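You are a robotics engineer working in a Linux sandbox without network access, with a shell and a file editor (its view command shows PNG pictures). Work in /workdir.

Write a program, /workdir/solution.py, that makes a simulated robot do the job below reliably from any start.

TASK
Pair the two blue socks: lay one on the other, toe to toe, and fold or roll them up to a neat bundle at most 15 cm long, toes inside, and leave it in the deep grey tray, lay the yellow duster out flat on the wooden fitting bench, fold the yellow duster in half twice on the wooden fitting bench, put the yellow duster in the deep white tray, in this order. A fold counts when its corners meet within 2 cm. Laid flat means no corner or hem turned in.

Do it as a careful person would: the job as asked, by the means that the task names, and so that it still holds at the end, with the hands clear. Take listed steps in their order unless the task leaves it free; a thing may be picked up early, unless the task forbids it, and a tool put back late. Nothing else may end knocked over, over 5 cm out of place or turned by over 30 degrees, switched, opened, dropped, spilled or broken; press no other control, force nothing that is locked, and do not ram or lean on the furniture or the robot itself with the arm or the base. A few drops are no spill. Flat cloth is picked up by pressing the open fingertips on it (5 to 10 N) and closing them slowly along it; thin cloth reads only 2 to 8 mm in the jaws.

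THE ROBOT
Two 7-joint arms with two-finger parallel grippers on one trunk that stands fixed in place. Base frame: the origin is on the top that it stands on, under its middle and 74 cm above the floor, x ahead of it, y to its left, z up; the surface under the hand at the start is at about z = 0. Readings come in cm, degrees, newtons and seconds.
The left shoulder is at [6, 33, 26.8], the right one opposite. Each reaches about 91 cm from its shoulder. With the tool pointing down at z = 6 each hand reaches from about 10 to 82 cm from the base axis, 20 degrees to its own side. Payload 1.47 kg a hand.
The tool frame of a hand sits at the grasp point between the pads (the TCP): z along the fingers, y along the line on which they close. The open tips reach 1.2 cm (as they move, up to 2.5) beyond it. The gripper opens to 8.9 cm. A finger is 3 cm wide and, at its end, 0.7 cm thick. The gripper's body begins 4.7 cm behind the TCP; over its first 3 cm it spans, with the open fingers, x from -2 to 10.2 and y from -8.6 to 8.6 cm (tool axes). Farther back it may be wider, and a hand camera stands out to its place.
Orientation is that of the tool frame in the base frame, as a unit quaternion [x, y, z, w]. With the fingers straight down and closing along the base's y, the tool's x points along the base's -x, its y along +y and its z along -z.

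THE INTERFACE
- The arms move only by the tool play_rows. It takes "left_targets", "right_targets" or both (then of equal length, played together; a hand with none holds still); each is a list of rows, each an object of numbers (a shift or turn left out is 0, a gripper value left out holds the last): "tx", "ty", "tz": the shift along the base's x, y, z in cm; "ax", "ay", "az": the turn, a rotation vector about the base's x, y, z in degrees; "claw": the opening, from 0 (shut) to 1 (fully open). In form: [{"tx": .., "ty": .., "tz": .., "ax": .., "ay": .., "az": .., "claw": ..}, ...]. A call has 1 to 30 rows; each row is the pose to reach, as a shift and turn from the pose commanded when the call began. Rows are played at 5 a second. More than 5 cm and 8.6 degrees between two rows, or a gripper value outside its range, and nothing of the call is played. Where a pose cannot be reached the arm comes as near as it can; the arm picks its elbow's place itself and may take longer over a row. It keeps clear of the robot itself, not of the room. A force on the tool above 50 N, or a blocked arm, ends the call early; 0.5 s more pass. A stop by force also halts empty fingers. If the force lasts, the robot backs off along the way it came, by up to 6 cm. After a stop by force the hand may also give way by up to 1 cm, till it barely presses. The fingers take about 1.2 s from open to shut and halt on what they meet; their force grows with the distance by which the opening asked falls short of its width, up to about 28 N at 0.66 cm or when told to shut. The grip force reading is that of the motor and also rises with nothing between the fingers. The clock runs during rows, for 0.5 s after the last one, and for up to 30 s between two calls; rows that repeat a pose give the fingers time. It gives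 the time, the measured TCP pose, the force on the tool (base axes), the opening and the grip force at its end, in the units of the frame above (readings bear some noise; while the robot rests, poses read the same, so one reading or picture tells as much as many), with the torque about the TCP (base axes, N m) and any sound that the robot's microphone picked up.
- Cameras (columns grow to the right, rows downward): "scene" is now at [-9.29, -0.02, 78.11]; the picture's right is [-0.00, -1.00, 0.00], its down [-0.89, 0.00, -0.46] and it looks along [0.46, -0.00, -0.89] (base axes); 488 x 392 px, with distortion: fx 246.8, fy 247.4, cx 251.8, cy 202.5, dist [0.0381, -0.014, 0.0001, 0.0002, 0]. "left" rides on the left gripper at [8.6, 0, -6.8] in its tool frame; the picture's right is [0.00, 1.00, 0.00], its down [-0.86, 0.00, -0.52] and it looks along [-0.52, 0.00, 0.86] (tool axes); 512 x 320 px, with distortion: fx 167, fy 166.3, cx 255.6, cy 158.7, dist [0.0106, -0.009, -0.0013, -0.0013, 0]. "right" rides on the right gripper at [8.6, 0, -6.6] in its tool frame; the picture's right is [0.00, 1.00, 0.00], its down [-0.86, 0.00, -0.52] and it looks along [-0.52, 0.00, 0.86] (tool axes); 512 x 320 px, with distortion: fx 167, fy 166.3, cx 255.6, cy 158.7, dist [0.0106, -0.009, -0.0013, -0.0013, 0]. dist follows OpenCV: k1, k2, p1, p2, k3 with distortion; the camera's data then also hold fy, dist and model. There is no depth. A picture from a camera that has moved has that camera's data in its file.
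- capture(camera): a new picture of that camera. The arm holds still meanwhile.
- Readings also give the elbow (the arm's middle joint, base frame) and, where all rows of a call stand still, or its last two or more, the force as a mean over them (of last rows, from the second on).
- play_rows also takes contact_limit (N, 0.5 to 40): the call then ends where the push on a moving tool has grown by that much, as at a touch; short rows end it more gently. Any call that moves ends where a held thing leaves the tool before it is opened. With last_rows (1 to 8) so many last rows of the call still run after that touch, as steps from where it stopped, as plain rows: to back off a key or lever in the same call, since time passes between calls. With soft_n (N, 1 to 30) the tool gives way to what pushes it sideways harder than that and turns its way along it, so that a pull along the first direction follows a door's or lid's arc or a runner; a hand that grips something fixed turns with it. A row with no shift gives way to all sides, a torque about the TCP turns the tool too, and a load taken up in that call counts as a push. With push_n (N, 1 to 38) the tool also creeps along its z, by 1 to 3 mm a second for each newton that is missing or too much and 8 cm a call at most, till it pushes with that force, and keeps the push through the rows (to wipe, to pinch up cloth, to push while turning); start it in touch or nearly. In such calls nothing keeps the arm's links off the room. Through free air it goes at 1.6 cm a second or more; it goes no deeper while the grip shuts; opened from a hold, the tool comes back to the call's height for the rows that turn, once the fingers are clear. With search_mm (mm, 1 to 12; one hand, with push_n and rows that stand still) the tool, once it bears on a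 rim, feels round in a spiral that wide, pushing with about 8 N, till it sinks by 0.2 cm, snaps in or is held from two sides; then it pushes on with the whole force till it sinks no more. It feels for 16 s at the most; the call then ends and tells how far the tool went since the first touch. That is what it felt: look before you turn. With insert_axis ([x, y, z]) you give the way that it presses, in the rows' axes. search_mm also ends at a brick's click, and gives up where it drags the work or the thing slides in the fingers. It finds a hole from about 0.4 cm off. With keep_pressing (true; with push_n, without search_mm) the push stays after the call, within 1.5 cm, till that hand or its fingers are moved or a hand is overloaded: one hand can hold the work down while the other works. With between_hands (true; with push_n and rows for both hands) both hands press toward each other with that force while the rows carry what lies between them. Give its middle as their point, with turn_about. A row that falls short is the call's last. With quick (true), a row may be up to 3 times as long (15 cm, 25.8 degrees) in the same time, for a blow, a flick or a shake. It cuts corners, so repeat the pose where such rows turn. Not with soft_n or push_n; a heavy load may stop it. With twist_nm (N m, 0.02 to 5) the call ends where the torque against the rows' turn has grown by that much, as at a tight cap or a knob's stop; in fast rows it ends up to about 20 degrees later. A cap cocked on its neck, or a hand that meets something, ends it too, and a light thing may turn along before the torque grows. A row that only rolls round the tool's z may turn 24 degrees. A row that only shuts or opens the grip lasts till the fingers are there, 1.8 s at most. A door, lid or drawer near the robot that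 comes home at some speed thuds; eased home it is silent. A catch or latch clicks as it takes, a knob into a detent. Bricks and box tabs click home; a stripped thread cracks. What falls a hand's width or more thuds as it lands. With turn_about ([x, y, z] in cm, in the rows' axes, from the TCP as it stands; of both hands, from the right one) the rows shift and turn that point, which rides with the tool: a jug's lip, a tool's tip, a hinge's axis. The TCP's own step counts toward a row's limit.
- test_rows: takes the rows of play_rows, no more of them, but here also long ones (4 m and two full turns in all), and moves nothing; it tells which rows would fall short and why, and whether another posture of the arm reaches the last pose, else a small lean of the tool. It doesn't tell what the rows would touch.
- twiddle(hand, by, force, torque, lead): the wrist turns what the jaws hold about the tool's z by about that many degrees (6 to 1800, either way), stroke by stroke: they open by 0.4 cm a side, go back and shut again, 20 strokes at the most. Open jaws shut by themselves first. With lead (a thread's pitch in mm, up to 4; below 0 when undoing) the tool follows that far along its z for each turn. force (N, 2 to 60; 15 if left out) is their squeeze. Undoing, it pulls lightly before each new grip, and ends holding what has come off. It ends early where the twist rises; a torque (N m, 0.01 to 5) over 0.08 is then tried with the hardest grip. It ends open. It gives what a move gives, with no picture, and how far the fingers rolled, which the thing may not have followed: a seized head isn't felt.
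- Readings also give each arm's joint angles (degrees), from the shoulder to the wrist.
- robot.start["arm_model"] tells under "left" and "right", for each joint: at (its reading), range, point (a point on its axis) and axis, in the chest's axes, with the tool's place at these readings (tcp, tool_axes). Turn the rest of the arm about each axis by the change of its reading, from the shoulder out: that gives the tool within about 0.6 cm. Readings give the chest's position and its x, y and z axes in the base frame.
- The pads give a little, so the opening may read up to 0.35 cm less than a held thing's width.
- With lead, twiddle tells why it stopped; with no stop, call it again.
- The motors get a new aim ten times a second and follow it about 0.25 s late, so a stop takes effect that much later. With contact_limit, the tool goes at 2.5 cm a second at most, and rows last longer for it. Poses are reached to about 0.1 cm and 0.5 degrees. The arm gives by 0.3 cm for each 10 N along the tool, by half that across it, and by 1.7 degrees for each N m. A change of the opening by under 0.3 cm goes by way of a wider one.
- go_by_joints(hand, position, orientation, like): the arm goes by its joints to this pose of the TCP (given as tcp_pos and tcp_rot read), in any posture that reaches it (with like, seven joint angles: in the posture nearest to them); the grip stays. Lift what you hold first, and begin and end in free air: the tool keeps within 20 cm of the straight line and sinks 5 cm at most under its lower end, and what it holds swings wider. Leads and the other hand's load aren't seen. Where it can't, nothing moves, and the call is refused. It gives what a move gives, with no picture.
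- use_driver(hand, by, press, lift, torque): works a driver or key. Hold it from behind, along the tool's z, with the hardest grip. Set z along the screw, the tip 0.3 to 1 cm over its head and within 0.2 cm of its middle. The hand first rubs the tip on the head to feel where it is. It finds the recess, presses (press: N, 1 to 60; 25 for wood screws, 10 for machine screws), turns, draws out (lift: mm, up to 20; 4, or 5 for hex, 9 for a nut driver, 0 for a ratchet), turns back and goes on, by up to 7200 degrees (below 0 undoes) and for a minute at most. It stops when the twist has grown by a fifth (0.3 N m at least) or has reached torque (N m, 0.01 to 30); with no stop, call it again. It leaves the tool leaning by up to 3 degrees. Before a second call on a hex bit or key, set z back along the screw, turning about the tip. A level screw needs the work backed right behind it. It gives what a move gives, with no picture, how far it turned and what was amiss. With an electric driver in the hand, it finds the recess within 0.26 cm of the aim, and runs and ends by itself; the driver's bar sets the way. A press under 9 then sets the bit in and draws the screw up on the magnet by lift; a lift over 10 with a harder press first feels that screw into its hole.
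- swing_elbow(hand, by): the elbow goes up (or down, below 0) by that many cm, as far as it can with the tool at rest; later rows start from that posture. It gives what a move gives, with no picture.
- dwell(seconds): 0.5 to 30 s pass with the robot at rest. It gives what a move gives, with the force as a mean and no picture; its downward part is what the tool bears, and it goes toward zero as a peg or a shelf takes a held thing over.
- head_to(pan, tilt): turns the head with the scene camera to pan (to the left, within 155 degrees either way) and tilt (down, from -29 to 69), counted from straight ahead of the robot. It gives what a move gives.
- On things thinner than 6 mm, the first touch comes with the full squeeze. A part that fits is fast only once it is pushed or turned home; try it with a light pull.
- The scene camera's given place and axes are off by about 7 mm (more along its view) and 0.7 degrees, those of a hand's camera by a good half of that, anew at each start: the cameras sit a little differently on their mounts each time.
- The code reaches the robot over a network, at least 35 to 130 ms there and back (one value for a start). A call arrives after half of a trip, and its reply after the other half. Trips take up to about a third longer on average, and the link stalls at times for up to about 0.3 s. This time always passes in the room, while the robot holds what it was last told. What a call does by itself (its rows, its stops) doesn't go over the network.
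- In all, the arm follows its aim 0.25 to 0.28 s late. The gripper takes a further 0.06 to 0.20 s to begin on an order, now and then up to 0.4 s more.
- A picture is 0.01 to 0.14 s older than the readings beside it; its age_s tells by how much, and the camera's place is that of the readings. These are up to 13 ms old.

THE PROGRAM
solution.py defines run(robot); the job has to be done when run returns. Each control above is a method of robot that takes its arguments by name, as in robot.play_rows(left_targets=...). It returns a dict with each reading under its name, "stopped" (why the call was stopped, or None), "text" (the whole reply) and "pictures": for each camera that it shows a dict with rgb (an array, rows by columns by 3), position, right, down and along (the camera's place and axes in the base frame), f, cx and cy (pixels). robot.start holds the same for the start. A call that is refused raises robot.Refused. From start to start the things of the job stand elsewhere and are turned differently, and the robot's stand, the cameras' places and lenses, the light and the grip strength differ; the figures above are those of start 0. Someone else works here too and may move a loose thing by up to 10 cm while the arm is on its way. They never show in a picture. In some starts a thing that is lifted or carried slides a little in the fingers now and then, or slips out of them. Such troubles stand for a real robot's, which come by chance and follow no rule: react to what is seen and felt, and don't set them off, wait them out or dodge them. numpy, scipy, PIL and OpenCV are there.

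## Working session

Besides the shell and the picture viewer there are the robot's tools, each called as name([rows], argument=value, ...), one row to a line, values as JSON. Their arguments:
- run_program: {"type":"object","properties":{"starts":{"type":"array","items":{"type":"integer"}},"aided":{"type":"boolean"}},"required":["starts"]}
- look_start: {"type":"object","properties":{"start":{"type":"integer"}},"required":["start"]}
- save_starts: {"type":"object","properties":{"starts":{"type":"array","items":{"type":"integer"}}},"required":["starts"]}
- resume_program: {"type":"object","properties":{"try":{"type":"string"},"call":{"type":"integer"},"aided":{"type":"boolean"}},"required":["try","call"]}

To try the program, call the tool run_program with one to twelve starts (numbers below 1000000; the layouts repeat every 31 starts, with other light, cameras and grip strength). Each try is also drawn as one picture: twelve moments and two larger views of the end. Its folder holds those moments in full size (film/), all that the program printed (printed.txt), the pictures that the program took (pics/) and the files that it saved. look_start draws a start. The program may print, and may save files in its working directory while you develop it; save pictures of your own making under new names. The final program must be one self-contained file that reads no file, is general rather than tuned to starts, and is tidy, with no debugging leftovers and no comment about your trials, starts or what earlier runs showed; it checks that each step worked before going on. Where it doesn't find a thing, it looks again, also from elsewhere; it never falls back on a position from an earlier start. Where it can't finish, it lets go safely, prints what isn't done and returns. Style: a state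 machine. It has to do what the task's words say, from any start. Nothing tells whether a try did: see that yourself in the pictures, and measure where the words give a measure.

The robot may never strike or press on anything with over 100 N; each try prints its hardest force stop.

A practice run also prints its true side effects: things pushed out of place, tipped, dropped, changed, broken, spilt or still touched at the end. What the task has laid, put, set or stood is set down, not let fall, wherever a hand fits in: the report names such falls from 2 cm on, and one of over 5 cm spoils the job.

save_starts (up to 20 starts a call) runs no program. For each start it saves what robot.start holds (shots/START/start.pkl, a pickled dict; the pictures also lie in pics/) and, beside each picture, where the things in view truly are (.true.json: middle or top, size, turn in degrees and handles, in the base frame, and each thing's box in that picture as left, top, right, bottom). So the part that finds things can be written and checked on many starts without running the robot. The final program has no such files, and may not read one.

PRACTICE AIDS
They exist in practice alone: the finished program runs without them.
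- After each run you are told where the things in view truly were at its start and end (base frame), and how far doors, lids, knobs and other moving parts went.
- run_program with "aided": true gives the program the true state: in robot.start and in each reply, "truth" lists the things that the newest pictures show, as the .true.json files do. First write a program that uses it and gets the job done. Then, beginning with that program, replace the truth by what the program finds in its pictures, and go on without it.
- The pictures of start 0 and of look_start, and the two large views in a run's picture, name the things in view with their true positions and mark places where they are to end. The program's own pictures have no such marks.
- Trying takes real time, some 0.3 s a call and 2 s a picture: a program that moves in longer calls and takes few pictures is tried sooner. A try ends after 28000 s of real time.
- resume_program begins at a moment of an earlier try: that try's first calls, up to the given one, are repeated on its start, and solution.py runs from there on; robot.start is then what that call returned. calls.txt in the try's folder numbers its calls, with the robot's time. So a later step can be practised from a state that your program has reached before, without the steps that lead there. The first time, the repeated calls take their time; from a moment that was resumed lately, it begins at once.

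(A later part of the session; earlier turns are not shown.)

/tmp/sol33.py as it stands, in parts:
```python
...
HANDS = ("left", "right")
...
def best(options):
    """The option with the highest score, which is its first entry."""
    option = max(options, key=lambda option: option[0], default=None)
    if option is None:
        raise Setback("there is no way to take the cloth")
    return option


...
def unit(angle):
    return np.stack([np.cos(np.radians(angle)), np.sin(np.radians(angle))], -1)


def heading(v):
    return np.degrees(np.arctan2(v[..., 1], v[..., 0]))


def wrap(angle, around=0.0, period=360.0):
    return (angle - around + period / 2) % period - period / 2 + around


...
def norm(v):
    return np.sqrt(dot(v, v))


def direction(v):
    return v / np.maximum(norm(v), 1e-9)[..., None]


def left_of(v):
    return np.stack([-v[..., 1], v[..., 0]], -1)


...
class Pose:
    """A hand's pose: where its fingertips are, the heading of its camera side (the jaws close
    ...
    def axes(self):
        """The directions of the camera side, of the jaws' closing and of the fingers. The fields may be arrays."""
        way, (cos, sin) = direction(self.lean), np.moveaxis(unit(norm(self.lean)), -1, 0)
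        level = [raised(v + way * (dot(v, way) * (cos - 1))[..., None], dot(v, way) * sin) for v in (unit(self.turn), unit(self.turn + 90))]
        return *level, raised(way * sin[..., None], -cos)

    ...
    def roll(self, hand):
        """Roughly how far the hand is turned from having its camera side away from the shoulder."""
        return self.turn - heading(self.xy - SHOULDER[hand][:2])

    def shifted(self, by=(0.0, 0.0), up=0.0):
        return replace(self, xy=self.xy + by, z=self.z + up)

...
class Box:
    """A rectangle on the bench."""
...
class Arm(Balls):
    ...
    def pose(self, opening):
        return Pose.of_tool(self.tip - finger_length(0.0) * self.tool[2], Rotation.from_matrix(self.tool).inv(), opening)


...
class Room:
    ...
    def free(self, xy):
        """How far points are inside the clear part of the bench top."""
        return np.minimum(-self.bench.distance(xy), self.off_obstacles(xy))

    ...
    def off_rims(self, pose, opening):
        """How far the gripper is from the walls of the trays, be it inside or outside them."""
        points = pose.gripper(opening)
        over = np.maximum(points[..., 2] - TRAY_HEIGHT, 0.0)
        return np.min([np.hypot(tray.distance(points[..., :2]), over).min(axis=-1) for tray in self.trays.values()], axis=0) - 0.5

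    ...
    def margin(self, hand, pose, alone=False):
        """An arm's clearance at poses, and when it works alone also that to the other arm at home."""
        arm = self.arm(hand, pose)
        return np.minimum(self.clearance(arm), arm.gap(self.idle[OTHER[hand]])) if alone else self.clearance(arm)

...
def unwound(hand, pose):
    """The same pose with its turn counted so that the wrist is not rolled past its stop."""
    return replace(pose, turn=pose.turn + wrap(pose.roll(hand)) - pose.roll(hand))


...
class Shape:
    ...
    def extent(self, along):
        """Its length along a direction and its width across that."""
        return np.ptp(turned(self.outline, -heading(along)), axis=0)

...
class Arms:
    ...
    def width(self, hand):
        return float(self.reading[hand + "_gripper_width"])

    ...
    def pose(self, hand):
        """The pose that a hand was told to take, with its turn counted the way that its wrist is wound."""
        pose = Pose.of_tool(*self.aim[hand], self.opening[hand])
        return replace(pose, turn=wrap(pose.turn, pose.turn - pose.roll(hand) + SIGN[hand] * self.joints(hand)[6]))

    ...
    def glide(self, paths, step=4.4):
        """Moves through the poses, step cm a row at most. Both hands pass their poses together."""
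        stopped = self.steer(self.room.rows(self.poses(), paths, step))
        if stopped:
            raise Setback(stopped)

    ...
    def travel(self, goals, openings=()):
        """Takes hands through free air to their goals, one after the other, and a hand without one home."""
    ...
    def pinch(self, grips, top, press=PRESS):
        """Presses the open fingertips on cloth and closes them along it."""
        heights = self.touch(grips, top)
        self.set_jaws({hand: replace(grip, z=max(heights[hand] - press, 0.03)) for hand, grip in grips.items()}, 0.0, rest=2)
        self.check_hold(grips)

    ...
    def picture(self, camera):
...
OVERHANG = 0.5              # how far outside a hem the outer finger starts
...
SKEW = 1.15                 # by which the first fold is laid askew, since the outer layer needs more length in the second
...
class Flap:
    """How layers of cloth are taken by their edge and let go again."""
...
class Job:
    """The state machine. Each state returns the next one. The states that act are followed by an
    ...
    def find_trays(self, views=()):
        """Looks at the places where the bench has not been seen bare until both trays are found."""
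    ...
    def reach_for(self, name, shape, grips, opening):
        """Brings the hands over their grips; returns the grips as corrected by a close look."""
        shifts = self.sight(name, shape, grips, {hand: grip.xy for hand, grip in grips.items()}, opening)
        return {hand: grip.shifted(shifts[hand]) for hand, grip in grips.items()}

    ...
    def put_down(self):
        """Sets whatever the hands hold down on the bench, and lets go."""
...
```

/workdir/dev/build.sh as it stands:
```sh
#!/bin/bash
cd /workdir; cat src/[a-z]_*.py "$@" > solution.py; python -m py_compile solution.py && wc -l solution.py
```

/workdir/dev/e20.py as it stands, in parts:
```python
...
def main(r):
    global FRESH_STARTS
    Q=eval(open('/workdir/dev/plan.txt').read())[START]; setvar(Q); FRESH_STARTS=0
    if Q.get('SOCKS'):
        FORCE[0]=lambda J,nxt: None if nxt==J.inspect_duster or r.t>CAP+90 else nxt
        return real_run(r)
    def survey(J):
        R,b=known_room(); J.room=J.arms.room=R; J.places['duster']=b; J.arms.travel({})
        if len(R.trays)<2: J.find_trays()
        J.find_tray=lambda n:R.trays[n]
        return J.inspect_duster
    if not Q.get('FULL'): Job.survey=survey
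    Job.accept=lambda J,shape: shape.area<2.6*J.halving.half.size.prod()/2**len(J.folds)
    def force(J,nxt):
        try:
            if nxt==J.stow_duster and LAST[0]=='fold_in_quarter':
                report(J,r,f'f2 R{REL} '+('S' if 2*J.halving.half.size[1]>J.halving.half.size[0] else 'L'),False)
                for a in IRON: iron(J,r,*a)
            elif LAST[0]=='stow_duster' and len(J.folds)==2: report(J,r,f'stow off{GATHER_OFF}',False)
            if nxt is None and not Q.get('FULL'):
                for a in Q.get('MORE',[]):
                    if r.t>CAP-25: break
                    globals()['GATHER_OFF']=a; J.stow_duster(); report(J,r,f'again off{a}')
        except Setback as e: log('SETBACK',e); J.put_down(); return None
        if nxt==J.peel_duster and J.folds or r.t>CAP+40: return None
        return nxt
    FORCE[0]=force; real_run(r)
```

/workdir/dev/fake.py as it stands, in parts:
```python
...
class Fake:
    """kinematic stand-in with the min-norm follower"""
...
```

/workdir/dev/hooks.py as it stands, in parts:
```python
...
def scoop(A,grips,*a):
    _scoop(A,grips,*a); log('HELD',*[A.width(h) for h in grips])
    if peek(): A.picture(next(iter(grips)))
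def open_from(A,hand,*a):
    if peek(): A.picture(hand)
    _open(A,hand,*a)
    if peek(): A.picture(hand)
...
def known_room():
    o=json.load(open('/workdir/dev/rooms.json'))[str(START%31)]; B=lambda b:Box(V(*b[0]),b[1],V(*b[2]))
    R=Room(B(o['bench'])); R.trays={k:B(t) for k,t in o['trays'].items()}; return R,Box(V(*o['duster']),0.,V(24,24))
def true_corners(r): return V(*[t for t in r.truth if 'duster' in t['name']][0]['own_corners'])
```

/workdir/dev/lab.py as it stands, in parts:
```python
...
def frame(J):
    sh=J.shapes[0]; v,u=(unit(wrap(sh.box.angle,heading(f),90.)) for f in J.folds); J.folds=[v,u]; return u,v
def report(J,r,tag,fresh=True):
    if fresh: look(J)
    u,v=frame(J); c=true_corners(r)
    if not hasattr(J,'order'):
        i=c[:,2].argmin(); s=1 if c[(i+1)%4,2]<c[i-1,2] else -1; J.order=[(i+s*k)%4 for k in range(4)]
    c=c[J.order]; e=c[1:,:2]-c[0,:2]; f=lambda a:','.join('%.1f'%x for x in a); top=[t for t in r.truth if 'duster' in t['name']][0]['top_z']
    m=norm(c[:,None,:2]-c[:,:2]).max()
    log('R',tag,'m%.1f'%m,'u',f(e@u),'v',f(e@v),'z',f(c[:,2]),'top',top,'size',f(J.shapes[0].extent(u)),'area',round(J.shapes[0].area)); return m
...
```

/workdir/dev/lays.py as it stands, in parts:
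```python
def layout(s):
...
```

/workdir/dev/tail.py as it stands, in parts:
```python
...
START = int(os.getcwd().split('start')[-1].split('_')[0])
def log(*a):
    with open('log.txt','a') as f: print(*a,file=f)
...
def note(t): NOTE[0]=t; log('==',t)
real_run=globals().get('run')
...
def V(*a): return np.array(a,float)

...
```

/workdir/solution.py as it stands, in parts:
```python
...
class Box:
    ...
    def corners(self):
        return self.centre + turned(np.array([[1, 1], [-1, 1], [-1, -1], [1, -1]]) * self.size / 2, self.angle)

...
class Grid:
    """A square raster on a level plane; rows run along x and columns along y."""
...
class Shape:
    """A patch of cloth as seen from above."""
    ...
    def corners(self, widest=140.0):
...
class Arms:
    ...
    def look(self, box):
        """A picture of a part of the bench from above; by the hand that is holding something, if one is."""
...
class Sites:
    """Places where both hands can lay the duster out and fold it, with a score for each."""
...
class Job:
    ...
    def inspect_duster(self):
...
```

View /workdir/view/a.png

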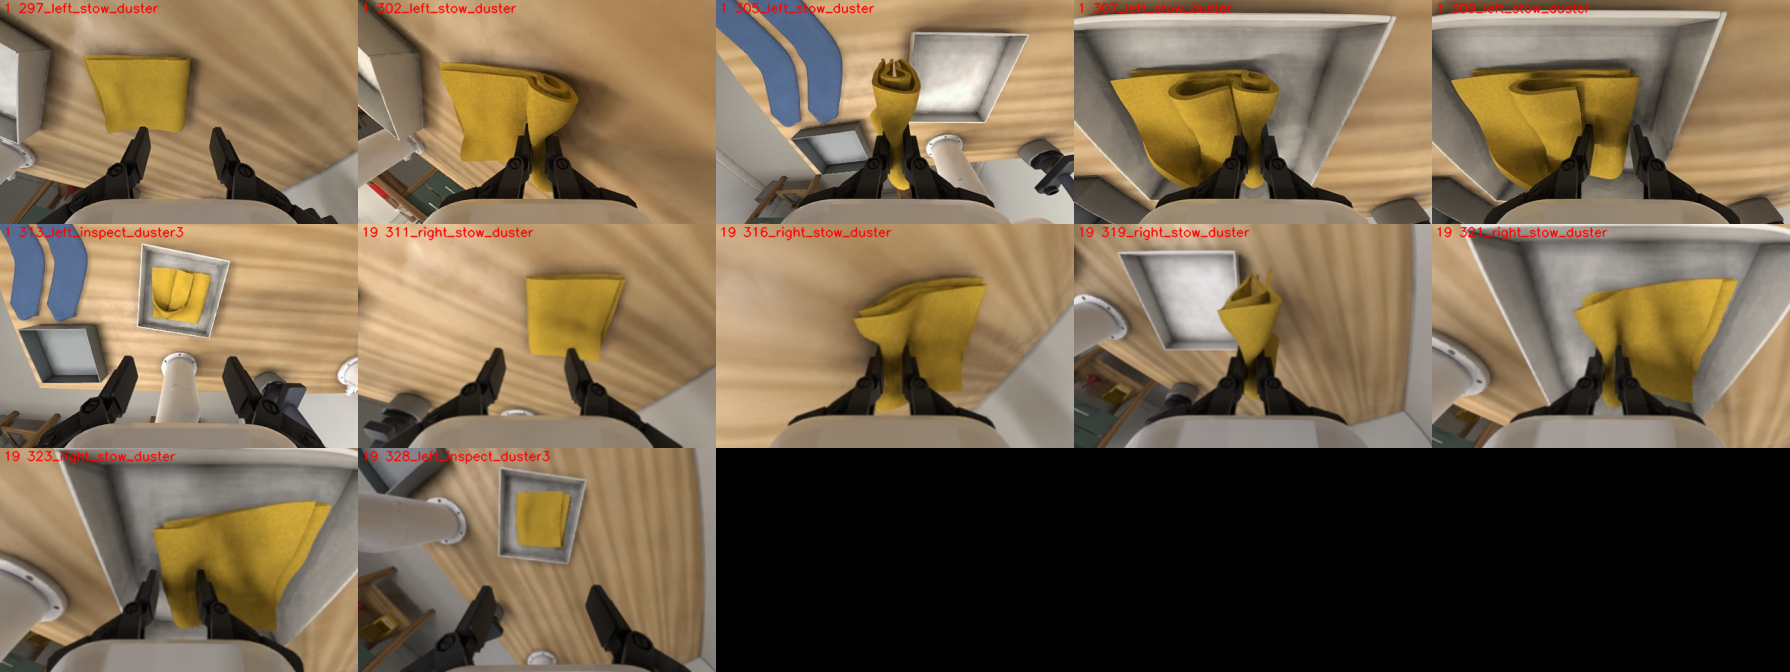

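```bash
cd /workdir; cat > dev/e22.py <<'E'
CAP=335; SKEW=0.
def trail_path(place,inward,L,lead,lean,drag=0.):
    far=L-1.0+drag; end=place.z
    pts=[(far+0.5*lead-3.,L+2.5,1),(far+0.5*lead-3.,L+.7,1),(far-0.5*lead-3.,L-1.6,1),(0.,end,1)] if lead>4 else [(far+1.,L+2.5,1),(far+1.,L+.7,1),(far+1.-lead,L-1.6,1),(0.,end,1)]
    if lead>4: pts=[(far+lead-3.,L+2.5,1),(far+lead-3.,L+.7,1),(far-3.,L-1.6,1),(0.,end,1)]
    return [replace(place,xy=place.xy+inward*a,z=z,lean=inward*lean*k) for a,z,k in pts]
def layers(J,r,h,u,v,tag):
    J.arms.picture(h); c=true_corners(r)[J.order]; e=c[1:,:2]-c[0,:2]; f=lambda a:','.join('%.1f'%x for x in a); p=J.arms.pose(h)
    log('L',tag,'m%.1f'%norm(c[:,None,:2]-c[:,:2]).max(),'u',f(e@u),'v',f(e@v),'z',f(c[:,2]),'L1',f((c[0,:2]-p.xy)@np.array([u,v]).T),'h%.1f'%p.z,'w%.2f'%J.arms.width(h),'lean%.0f'%(p.lean@u))
def pick(J,xy,d,opening,L,leans=(0,45)):
    opts=[]
    for h,s in product(HANDS,(90,-90)):
        g=unwound(h,Pose(xy,0.,heading(d)+s)); R=J.room
        ms=[R.margin(h,q,alone=True) for q in (g,*[replace(g,xy=xy+d*a,z=z,lean=d*l) for l in leans for a,z in((L+2,L+2),(0,2))])]
        opts.append((np.minimum(ms,1).sum()+3*min(ms[0],1)+5*min(R.off_rims(g,opening),0.2)-abs(g.roll(h))/300,h,g))
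    return best(opts)
def let(J,h,inward,jaws):
    A=J.arms; A.open_from(h,inward,jaws); p=A.pose(h); back=-p.axes()[2]*4.
    A.glide({h:[p.shifted(back[:2],back[2]),replace(p.shifted(back[:2],9.),lean=np.zeros(2))]},2.)
def by_middle(J,r,jaws,aside,off,lays):
    A=J.arms; R=J.room; sh=J.shapes[0]; note('middle'); v=unit(wrap(sh.box.angle,heading(J.folds[0]),90.)); L=(sh.extent(left_of(v))[0]-jaws)/2+off+1.0
    opts=[]
    for u in(left_of(v),-left_of(v)):
        xy=sh.box.centre+v*aside+u*off; sc,h,g=pick(J,xy-u*2,u,jaws,L); opts.append((sc+min(R.free(sh.box.centre+u*18),4)/2,h,replace(g,xy=xy),u))
    _,h,g,u=best(opts); c=true_corners(r); lo,hi=[sorted([i for i in range(4) if ((c[i,:2]-sh.box.centre)@u>0)==k],key=lambda i:c[i,2]) for k in(0,1)]
    J.order=[lo[1],lo[0],hi[0],hi[1]]; o=c[J.order,:2]; B=np.array([u,v]).T
    g=J.reach_for('duster',sh,{h:g},jaws)[h]; q=(o-g.xy)@B; q[:2,0]*=-1
    log('L before len',q[:,0].round(1),'u',(q[1:,0]-q[0,0]).round(1),'v',(q[1:,1]-q[0,1]).round(1),'size',sh.extent(u).round(1),'L%.1f'%L)
    A.pinch({h:g},2.0,0.6); layers(J,r,h,u,v,'pinched'); A.glide({h:[replace(g,z=3.),replace(g,z=L+3.5)]},1.5); layers(J,r,h,u,v,'hang')
    for k,(lead,lean,end,step) in enumerate(lays):
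        path=trail_path(replace(g,xy=g.xy-u*2,z=end),u,L,lead,lean); A.glide({h:path[:1]},2.5); A.glide({h:path[1:]},step); layers(J,r,h,u,v,f'lay{lead},{lean},{end},{step}')
    let(J,h,u,5.); J.folds=[v,u]; J.places['duster']=Box(g.xy+u*2,heading(u),V(17,17)); return report(J,r,f'FB j{jaws} a{aside} o{off}')
def trial(J,r,kind,bite,lead=4,lean=0,end=2.0):
    A=J.arms; u,v=frame(J); sh=J.shapes[0]; note('test'+kind)
    d,aside={'A':(u,0*v),'B':(v,0*u),'C':(direction(u+v),0*u),'D':(-direction(u+v),0*u),'E':(-u,3*v),'F':(-v,3*u)}[kind]
    out=1.0 if kind in'ABC' else .4; flap=Flap(bite=bite+out,top=3.6,press=.4,thickness=1.4,sink=.2); edge=sh.end(-d)+aside-d*out; L=sh.extent(d)[0]-bite+1.
    sc,h,g=pick(J,edge+d*(flap.bite-OVERHANG)/2,d,flap.opening,L,(0,lean))
    if J.room.off_rims(g,flap.opening)<0: log('L norim'); return 0
    A.travel({h:g},{h:flap.opening}); A.scoop({h:g},d,flap); p=replace(A.pose(h),lean=np.zeros(2)); layers(J,r,h,u,v,'held'+kind)
    A.glide({h:[p.shifted(d*.3,2),replace(p.shifted(d*(L-3)*.7),z=L+3.5)]},1.5); layers(J,r,h,u,v,'hang')
    path=trail_path(replace(p,z=end),d,L,lead,lean); A.glide({h:path[:1]},2.5); A.glide({h:path[1:]},1.2); layers(J,r,h,u,v,'laid')
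    let(J,h,d,flap.opening); return report(J,r,f'T{kind} b{bite} lead{lead} lean{lean}')
PEEK[0]=False
def main(r):
    Q=eval(open('/workdir/dev/plan.txt').read())[START]; log('VAR',Q)
    def survey(J):
        R,b=known_room(); J.room=J.arms.room=R; J.places['duster']=b; J.arms.travel({})
        if len(R.trays)<2: J.find_trays()
        J.find_tray=lambda n:R.trays[n]
        return J.inspect_duster
    Job.survey=survey; Job.accept=lambda J,shape: shape.area<2.6*J.halving.half.size.prod()/2**len(J.folds); globals()['FRESH_STARTS']=0
    def force(J,nxt):
        if nxt==J.fold_in_quarter:
            try:
                m=by_middle(J,r,*Q['FB'])
                for a in Q['T']:
                    if r.t>CAP-15 or m>7: break
                    m=trial(J,r,*a)
            except Setback as e: log('SETBACK',e); J.put_down()
            return None
        return None if r.t>CAP-70 else nxt
    FORCE[0]=force; real_run(r)
E
python - <<'E'
import random
random.seed(1)
lays=[(1,0,2.,1.2),(4,0,2.,1.2),(7,0,2.,1.2),(4,25,2.,1.2),(7,25,2.,1.2),(4,45,2.,1.2),(7,45,2.,1.2),(4,0,2.,3.)]
L=[0,1,4,7,8,9,11,15,19,20,26,30]; P={}
T=[[('A',5),('B',5.5),('D',6.5),('C',6.5)],[('B',5.5),('D',6.5),('A',5),('F',6.5)],[('D',6.5),('A',6.5),('C',6.5),('B',5.5)],[('C',6.5),('B',7),('E',6.5),('A',5)],[('F',6.5),('A',5,4,25),('B',5.5,4,25),('D',7.5)],[('B',5.5,4,25),('E',6.5),('A',6.5),('C',6.5)]]
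for i,l in enumerate(L):
    k=lays[:]; random.shuffle(k); k=k+[[(7,25,2.,1.2),(7,45,2.,1.2),(7,0,2.,1.2)][i%3]]
    P[465+l]=dict(FB=((8.8,6.)[i%2],(0,0,-3,-3)[i%4],1.0,k),T=T[i%6])
open('/workdir/dev/plan.txt','w').write(repr(P)); print(list(P))
E
dev/build.sh dev/tail.py dev/hooks.py dev/lab.py dev/e22.py; cat dev/kin.py | head -30
```

```text
[465, 466, 469, 472, 473, 474, 476, 480, 484, 485, 491, 495]
2265 solution.py
exec(open('/workdir/dev/t1.py').read()); exec(open('/workdir/dev/lays.py').read())
import re,os
M=pickle.load(open('/workdir/shots/0/start.pkl','rb'))['arm_model']
def fk(hand,q):
    m=M[hand]; P=np.array(m['point'])+[0,0,26.8]; A=np.array(m['axis']); tcp=np.array(m['tcp'])+[0,0,26.8]; T=np.array(m['tool_axes']).T
    for i in range(7):
        R=Rotation.from_rotvec(A[i]*(q[i]-m['at'][i]),degrees=True); p=P[i].copy()
        P[i+1:]=R.apply(P[i+1:]-p)+p if i<6 else P[i+1:]; 
        if i<6: A[i+1:]=R.apply(A[i+1:])
        tcp=R.apply(tcp-p)+p; T=R.as_matrix()@T
    return P,A,tcp,T
def entries():
    for f in glob.glob('/workdir/runs/'+os.environ.get('R','')+'*/log.txt'):
        s=int(f.split('start')[1].split('/')[0])
        for line in open(f):
            for m in re.finditer(r' ([lr]) (\[[^]]*\]) F\S+ w\S+ g\S+ E(\[[^]]*\]) J(\[[^]]*\])',line):
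                yield s,f,line,{'l':'left','r':'right'}[m[1]],np.array(json.loads(m[2])),np.array(json.loads(m[3])),np.array(json.loads(m[4]),float)
```

```bash
cd /workdir; cat dev/t1.py | head -20; cat > dev/t_exp.py <<'E'
import os,sys; os.makedirs('/tmp/x_start465',exist_ok=True); os.chdir('/tmp/x_start465'); open('log.txt','w')
exec(open('/workdir/dev/fake.py').read()); exec(open('/workdir/solution.py').read())
shift_since=lambda *a:np.zeros(2); tray_gone=lambda *a:False
def poly(P):
    g=Grid(P.mean(0),30.,0.1); m=np.zeros(g.points.shape[:2],np.uint8); cv2.fillPoly(m,[((P-g.origin)/0.1).round().astype(np.int32)[:,::-1]],1); return Shape(g,m>0,np.ones_like(m,bool))
def mock(l=0):
    r=Fake(l,False); J=Job(r); R=J.room=J.arms.room=r.room=layout(l); A=J.arms; A.travel({}); A.picture=lambda c:None; J.find_tray=lambda n:R.trays[n]
    S=Sites(R); i=S.score.argmax(); flat=poly(Box(S.centre[i],heading(S.ahead[i]),V(28.2,29.8)).corners()); J.find=lambda n:[flat]; J.inspect_duster()
    H=J.halving; J.folds=[H.over]; J.shapes=[poly(H.half.corners())]; e=unit(H.half.angle)*14
    r.truth=[dict(name='duster',top_z=1,own_corners=[[*(H.half.centre+H.over*7+e*s),z] for s,z in((1,.3),(1,.9),(-1,.9),(-1,.3))])]
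    J.places['duster']=H.half
    def find(n): b=J.places['duster']; A.look(b); return [poly(Box(b.centre,H.half.angle,V(15.4,15.4)).corners())]
    J.find=find; return J,r
exec(sys.argv[1]); os.system('grep -v "^==" log.txt | cut -c1-150 | tail -%s'%os.environ.get('N',12))
E
python dev/t_exp.py "
for s,Q in list(eval(open('/workdir/dev/plan.txt').read()).items())[:6]:
    J,r=mock(s%31); by_middle(J,r,*Q['FB']); t=r.t
    for a in Q['T']: trial(J,r,*a)
    print(s,t,r.t,r.worst)"
```

```text
import sys,json,glob; 
src=''.join(open(f).read() for f in sorted(glob.glob('/workdir/src/[a-y]_*.py'))); exec(src)
np.set_printoptions(precision=2,suppress=True,linewidth=160)
def loadv(f):
    p=json.load(open(f[:-4]+'.json')); p['rgb']=cv2.imread(f)[:,:,::-1].copy(); return View(p)
def top(view,centre,half=20,z=0.3,cell=0.1):
    g=Grid(centre,half,cell); c,seen=view.from_above(g,z); im=np.clip(c-4,0,255).astype(np.uint8)[::-1,::-1].copy()
    im[~seen[::-1,::-1]]//=2
    n=im.shape[0]-1
    px=lambda p:(int(round(n-(p[1]-g.origin[1])/cell)),int(round(n-(p[0]-g.origin[0])/cell)))
    return im,px
def tile(ims,cols,out='/workdir/view/a.png'):
    h=max(i.shape[0] for i in ims); w=max(i.shape[1] for i in ims)
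    ims=[np.pad(i,((0,h-i.shape[0]),(0,w-i.shape[1]),(0,0))) for i in ims]
    while len(ims)%cols: ims.append(np.zeros_like(ims[0]))
    cv2.imwrite(out,np.vstack([np.hstack(ims[i:i+cols]) for i in range(0,len(ims),cols)])[:,:,::-1])
def text(im,t,p=(3,12),c=(255,0,0)): cv2.putText(im,t,p,0,0.42,c,1,cv2.LINE_AA)
def show_duster(v,around,half=21,cell=0.1):
    sh=cloth_in(v,is_yellow,around)
    if not sh: return top(v,around,half,cell=cell)[0]
L laid m28.0 u 0.0,28.0,28.0 v 0.0,0.0,0.0 z 0.9,0.3,0.3,0.9 L1 -18.9,4.1 h2.0 w0.80 lean0
R TE b6.5 lead4 lean0 m28.0 u 0.0,28.0,28.0 v 0.0,0.0,0.0 z 0.9,0.3,0.3,0.9 top 1 size 15.4,15.4 area 240
HELD 0.8
L heldA m28.0 u 0.0,28.0,28.0 v 0.0,0.0,0.0 z 0.9,0.3,0.3,0.9 L1 -15.1,7.1 h-0.7 w0.80 lean0
L hang m28.0 u 0.0,28.0,28.0 v 0.0,0.0,0.0 z 0.9,0.3,0.3,0.9 L1 -19.9,7.1 h13.4 w0.80 lean0
L laid m28.0 u 0.0,28.0,28.0 v 0.0,0.0,0.0 z 0.9,0.3,0.3,0.9 L1 -15.1,7.1 h2.0 w0.80 lean0
R TA b6.5 lead4 lean0 m28.0 u 0.0,28.0,28.0 v 0.0,0.0,0.0 z 0.9,0.3,0.3,0.9 top 1 size 15.4,15.4 area 240
HELD 0.8
L heldC m28.0 u 0.0,28.0,28.0 v 0.0,0.0,0.0 z 0.9,0.3,0.3,0.9 L1 -13.4,10.6 h-0.7 w0.80 lean0
L hang m28.0 u 0.0,28.0,28.0 v 0.0,0.0,0.0 z 0.9,0.3,0.3,0.9 L1 -19.9,4.1 h19.7 w0.80 lean0
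L laid m28.0 u 0.0,28.0,28.0 v 0.0,0.0,0.0 z 0.9,0.3,0.3,0.9 L1 -13.4,10.6 h2.0 w0.80 lean0
R TC b6.5 lead4 lean0 m28.0 u 0.0,28.0,28.0 v 0.0,0.0,0.0 z 0.9,0.3,0.3,0.9 top 1 size 15.4,15.4 area 240
465 83.88648409330806 202.02773838664427 {'wall': 1.2, 'clear': 1.2, 'range': 9}
466 88.671775349634 216.72880441310514 {'wall': 0.9, 'clear': -2.9, 'range': 9}
469 85.03569334032456 203.3113127115663 {'wall': 1.2, 'clear': 1.2, 'range': 9}
472 87.6465174467007 203.6522937114053 {'wall': 1.2, 'clear': 1.2, 'range': 9}
473 85.69536923014928 204.68009933964967 {'wall': 1.2, 'clear': 1.2, 'range': 9}
474 86.93245864304261 203.56155314985008 {'wall': 1.2, 'clear': 1.2, 'range': 9}
```

```bash
cd /workdir; ls; ls src dev; wc -l src/*.py solution.py; cat dev/e22.py
```

```text
__pycache__
dev
pics
runs
shots
solution.py
src
src_v1
src_v2
src_v3
src_v4
src_v5
src_v6
src_v7
src_v8
start0
view
dev:
base.py
build.sh
calib.pkl
calib_fit.py
cam.py
d1.py
d2.py
drive.py
e1.py
e10.py
e11.py
e12.py
e13.py
e14.py
e15.py
e16.py
e17.py
e18.py
e19.py
e2.py
e20.py
e21.py
e22.py
e3.py
e4.py
e5.py
e6.py
e7.py
e8.py
e9.py
fake.py
hooks.py
kin.py
lab.py
lay.py
lays.py
lc.sh
lg.sh
ll.sh
mkrooms.py
plan.txt
queue.txt
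rep.py
rooms.json
rr.sh
sheet.py
steps.py
sub.py
t1.py
t_block.py
t_cal.py
t_cal2.py
t_dry.py
t_exp.py
t_f1.py
t_f1r.py
t_f2.py
t_f2r.py
t_h.py
t_home.py
t_hub.py
t_ik.py
t_kin.py
t_parts.py
t_plan.py
t_q.py
t_sc.py
t_shelf.py
t_shelf2.py
t_spread.py
t_st.py
t_swivel.py
t_toes.py
t_tray.py
t_x.py
t_xs.py
tail.py
v_all.py
v_lays.py
v_look.py
v_peek.py
v_q.py
v_raw.py
v_sites.py
v_socks.py
v_x.py
v_zmax.py
v_zoom.py

src:
a_geometry.py
b_vision.py
c_arms.py
d_plans.py
e_job.py
z_run.py
   538 src/a_geometry.py
   373 src/b_vision.py
   303 src/c_arms.py
   416 src/d_plans.py
   423 src/e_job.py
    22 src/z_run.py
  2265 solution.py
  4340 total
CAP=335; SKEW=0.
def trail_path(place,inward,L,lead,lean,drag=0.):
    far=L-1.0+drag; end=place.z
    pts=[(far+0.5*lead-3.,L+2.5,1),(far+0.5*lead-3.,L+.7,1),(far-0.5*lead-3.,L-1.6,1),(0.,end,1)] if lead>4 else [(far+1.,L+2.5,1),(far+1.,L+.7,1),(far+1.-lead,L-1.6,1),(0.,end,1)]
    if lead>4: pts=[(far+lead-3.,L+2.5,1),(far+lead-3.,L+.7,1),(far-3.,L-1.6,1),(0.,end,1)]
    return [replace(place,xy=place.xy+inward*a,z=z,lean=inward*lean*k) for a,z,k in pts]
def layers(J,r,h,u,v,tag):
    J.arms.picture(h); c=true_corners(r)[J.order]; e=c[1:,:2]-c[0,:2]; f=lambda a:','.join('%.1f'%x for x in a); p=J.arms.pose(h)
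    log('L',tag,'m%.1f'%norm(c[:,None,:2]-c[:,:2]).max(),'u',f(e@u),'v',f(e@v),'z',f(c[:,2]),'L1',f((c[0,:2]-p.xy)@np.array([u,v]).T),'h%.1f'%p.z,'w%.2f'%J.arms.width(h),'lean%.0f'%(p.lean@u))
def pick(J,xy,d,opening,L,leans=(0,45)):
    opts=[]
    for h,s in product(HANDS,(90,-90)):
        g=unwound(h,Pose(xy,0.,heading(d)+s)); R=J.room
        ms=[R.margin(h,q,alone=True) for q in (g,*[replace(g,xy=xy+d*a,z=z,lean=d*l) for l in leans for a,z in((L+2,L+2),(0,2))])]
        opts.append((np.minimum(ms,1).sum()+3*min(ms[0],1)+5*min(R.off_rims(g,opening),0.2)-abs(g.roll(h))/300,h,g))
    return best(opts)
def let(J,h,inward,jaws):
    A=J.arms; A.open_from(h,inward,jaws); p=A.pose(h); back=-p.axes()[2]*4.
    A.glide({h:[p.shifted(back[:2],back[2]),replace(p.shifted(back[:2],9.),lean=np.zeros(2))]},2.)
def by_middle(J,r,jaws,aside,off,lays):
    A=J.arms; R=J.room; sh=J.shapes[0]; note('middle'); v=unit(wrap(sh.box.angle,heading(J.folds[0]),90.)); L=(sh.extent(left_of(v))[0]-jaws)/2+off+1.0
    opts=[]
    for u in(left_of(v),-left_of(v)):
        xy=sh.box.centre+v*aside+u*off; sc,h,g=pick(J,xy-u*2,u,jaws,L); opts.append((sc+min(R.free(sh.box.centre+u*18),4)/2,h,replace(g,xy=xy),u))
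    _,h,g,u=best(opts); c=true_corners(r); lo,hi=[sorted([i for i in range(4) if ((c[i,:2]-sh.box.centre)@u>0)==k],key=lambda i:c[i,2]) for k in(0,1)]
    J.order=[lo[1],lo[0],hi[0],hi[1]]; o=c[J.order,:2]; B=np.array([u,v]).T
    g=J.reach_for('duster',sh,{h:g},jaws)[h]; q=(o-g.xy)@B; q[:2,0]*=-1
    log('L before len',q[:,0].round(1),'u',(q[1:,0]-q[0,0]).round(1),'v',(q[1:,1]-q[0,1]).round(1),'size',sh.extent(u).round(1),'L%.1f'%L)
    A.pinch({h:g},2.0,0.6); layers(J,r,h,u,v,'pinched'); A.glide({h:[replace(g,z=3.),replace(g,z=L+3.5)]},1.5); layers(J,r,h,u,v,'hang')
    for k,(lead,lean,end,step) in enumerate(lays):
        path=trail_path(replace(g,xy=g.xy-u*2,z=end),u,L,lead,lean); A.glide({h:path[:1]},2.5); A.glide({h:path[1:]},step); layers(J,r,h,u,v,f'lay{lead},{lean},{end},{step}')
    let(J,h,u,5.); J.folds=[v,u]; J.places['duster']=Box(g.xy+u*2,heading(u),V(17,17)); return report(J,r,f'FB j{jaws} a{aside} o{off}')
def trial(J,r,kind,bite,lead=4,lean=0,end=2.0):
    A=J.arms; u,v=frame(J); sh=J.shapes[0]; note('test'+kind)
    d,aside={'A':(u,0*v),'B':(v,0*u),'C':(direction(u+v),0*u),'D':(-direction(u+v),0*u),'E':(-u,3*v),'F':(-v,3*u)}[kind]
    out=1.0 if kind in'ABC' else .4; flap=Flap(bite=bite+out,top=3.6,press=.4,thickness=1.4,sink=.2); edge=sh.end(-d)+aside-d*out; L=sh.extent(d)[0]-bite+1.
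    sc,h,g=pick(J,edge+d*(flap.bite-OVERHANG)/2,d,flap.opening,L,(0,lean))
    if J.room.off_rims(g,flap.opening)<0: log('L norim'); return 0
    A.travel({h:g},{h:flap.opening}); A.scoop({h:g},d,flap); p=replace(A.pose(h),lean=np.zeros(2)); layers(J,r,h,u,v,'held'+kind)
    A.glide({h:[p.shifted(d*.3,2),replace(p.shifted(d*(L-3)*.7),z=L+3.5)]},1.5); layers(J,r,h,u,v,'hang')
    path=trail_path(replace(p,z=end),d,L,lead,lean); A.glide({h:path[:1]},2.5); A.glide({h:path[1:]},1.2); layers(J,r,h,u,v,'laid')
    let(J,h,d,flap.opening); return report(J,r,f'T{kind} b{bite} lead{lead} lean{lean}')
PEEK[0]=False
def main(r):
    Q=eval(open('/workdir/dev/plan.txt').read())[START]; log('VAR',Q)
    def survey(J):
        R,b=known_room(); J.room=J.arms.room=R; J.places['duster']=b; J.arms.travel({})
        if len(R.trays)<2: J.find_trays()
        J.find_tray=lambda n:R.trays[n]
        return J.inspect_duster
    Job.survey=survey; Job.accept=lambda J,shape: shape.area<2.6*J.halving.half.size.prod()/2**len(J.folds); globals()['FRESH_STARTS']=0
    def force(J,nxt):
        if nxt==J.fold_in_quarter:
            try:
                m=by_middle(J,r,*Q['FB'])
                for a in Q['T']:
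                    if r.t>CAP-15 or m>7: break
                    m=trial(J,r,*a)
            except Setback as e: log('SETBACK',e); J.put_down()
            return None
        return None if r.t>CAP-70 else nxt
    FORCE[0]=force; real_run(r)
```

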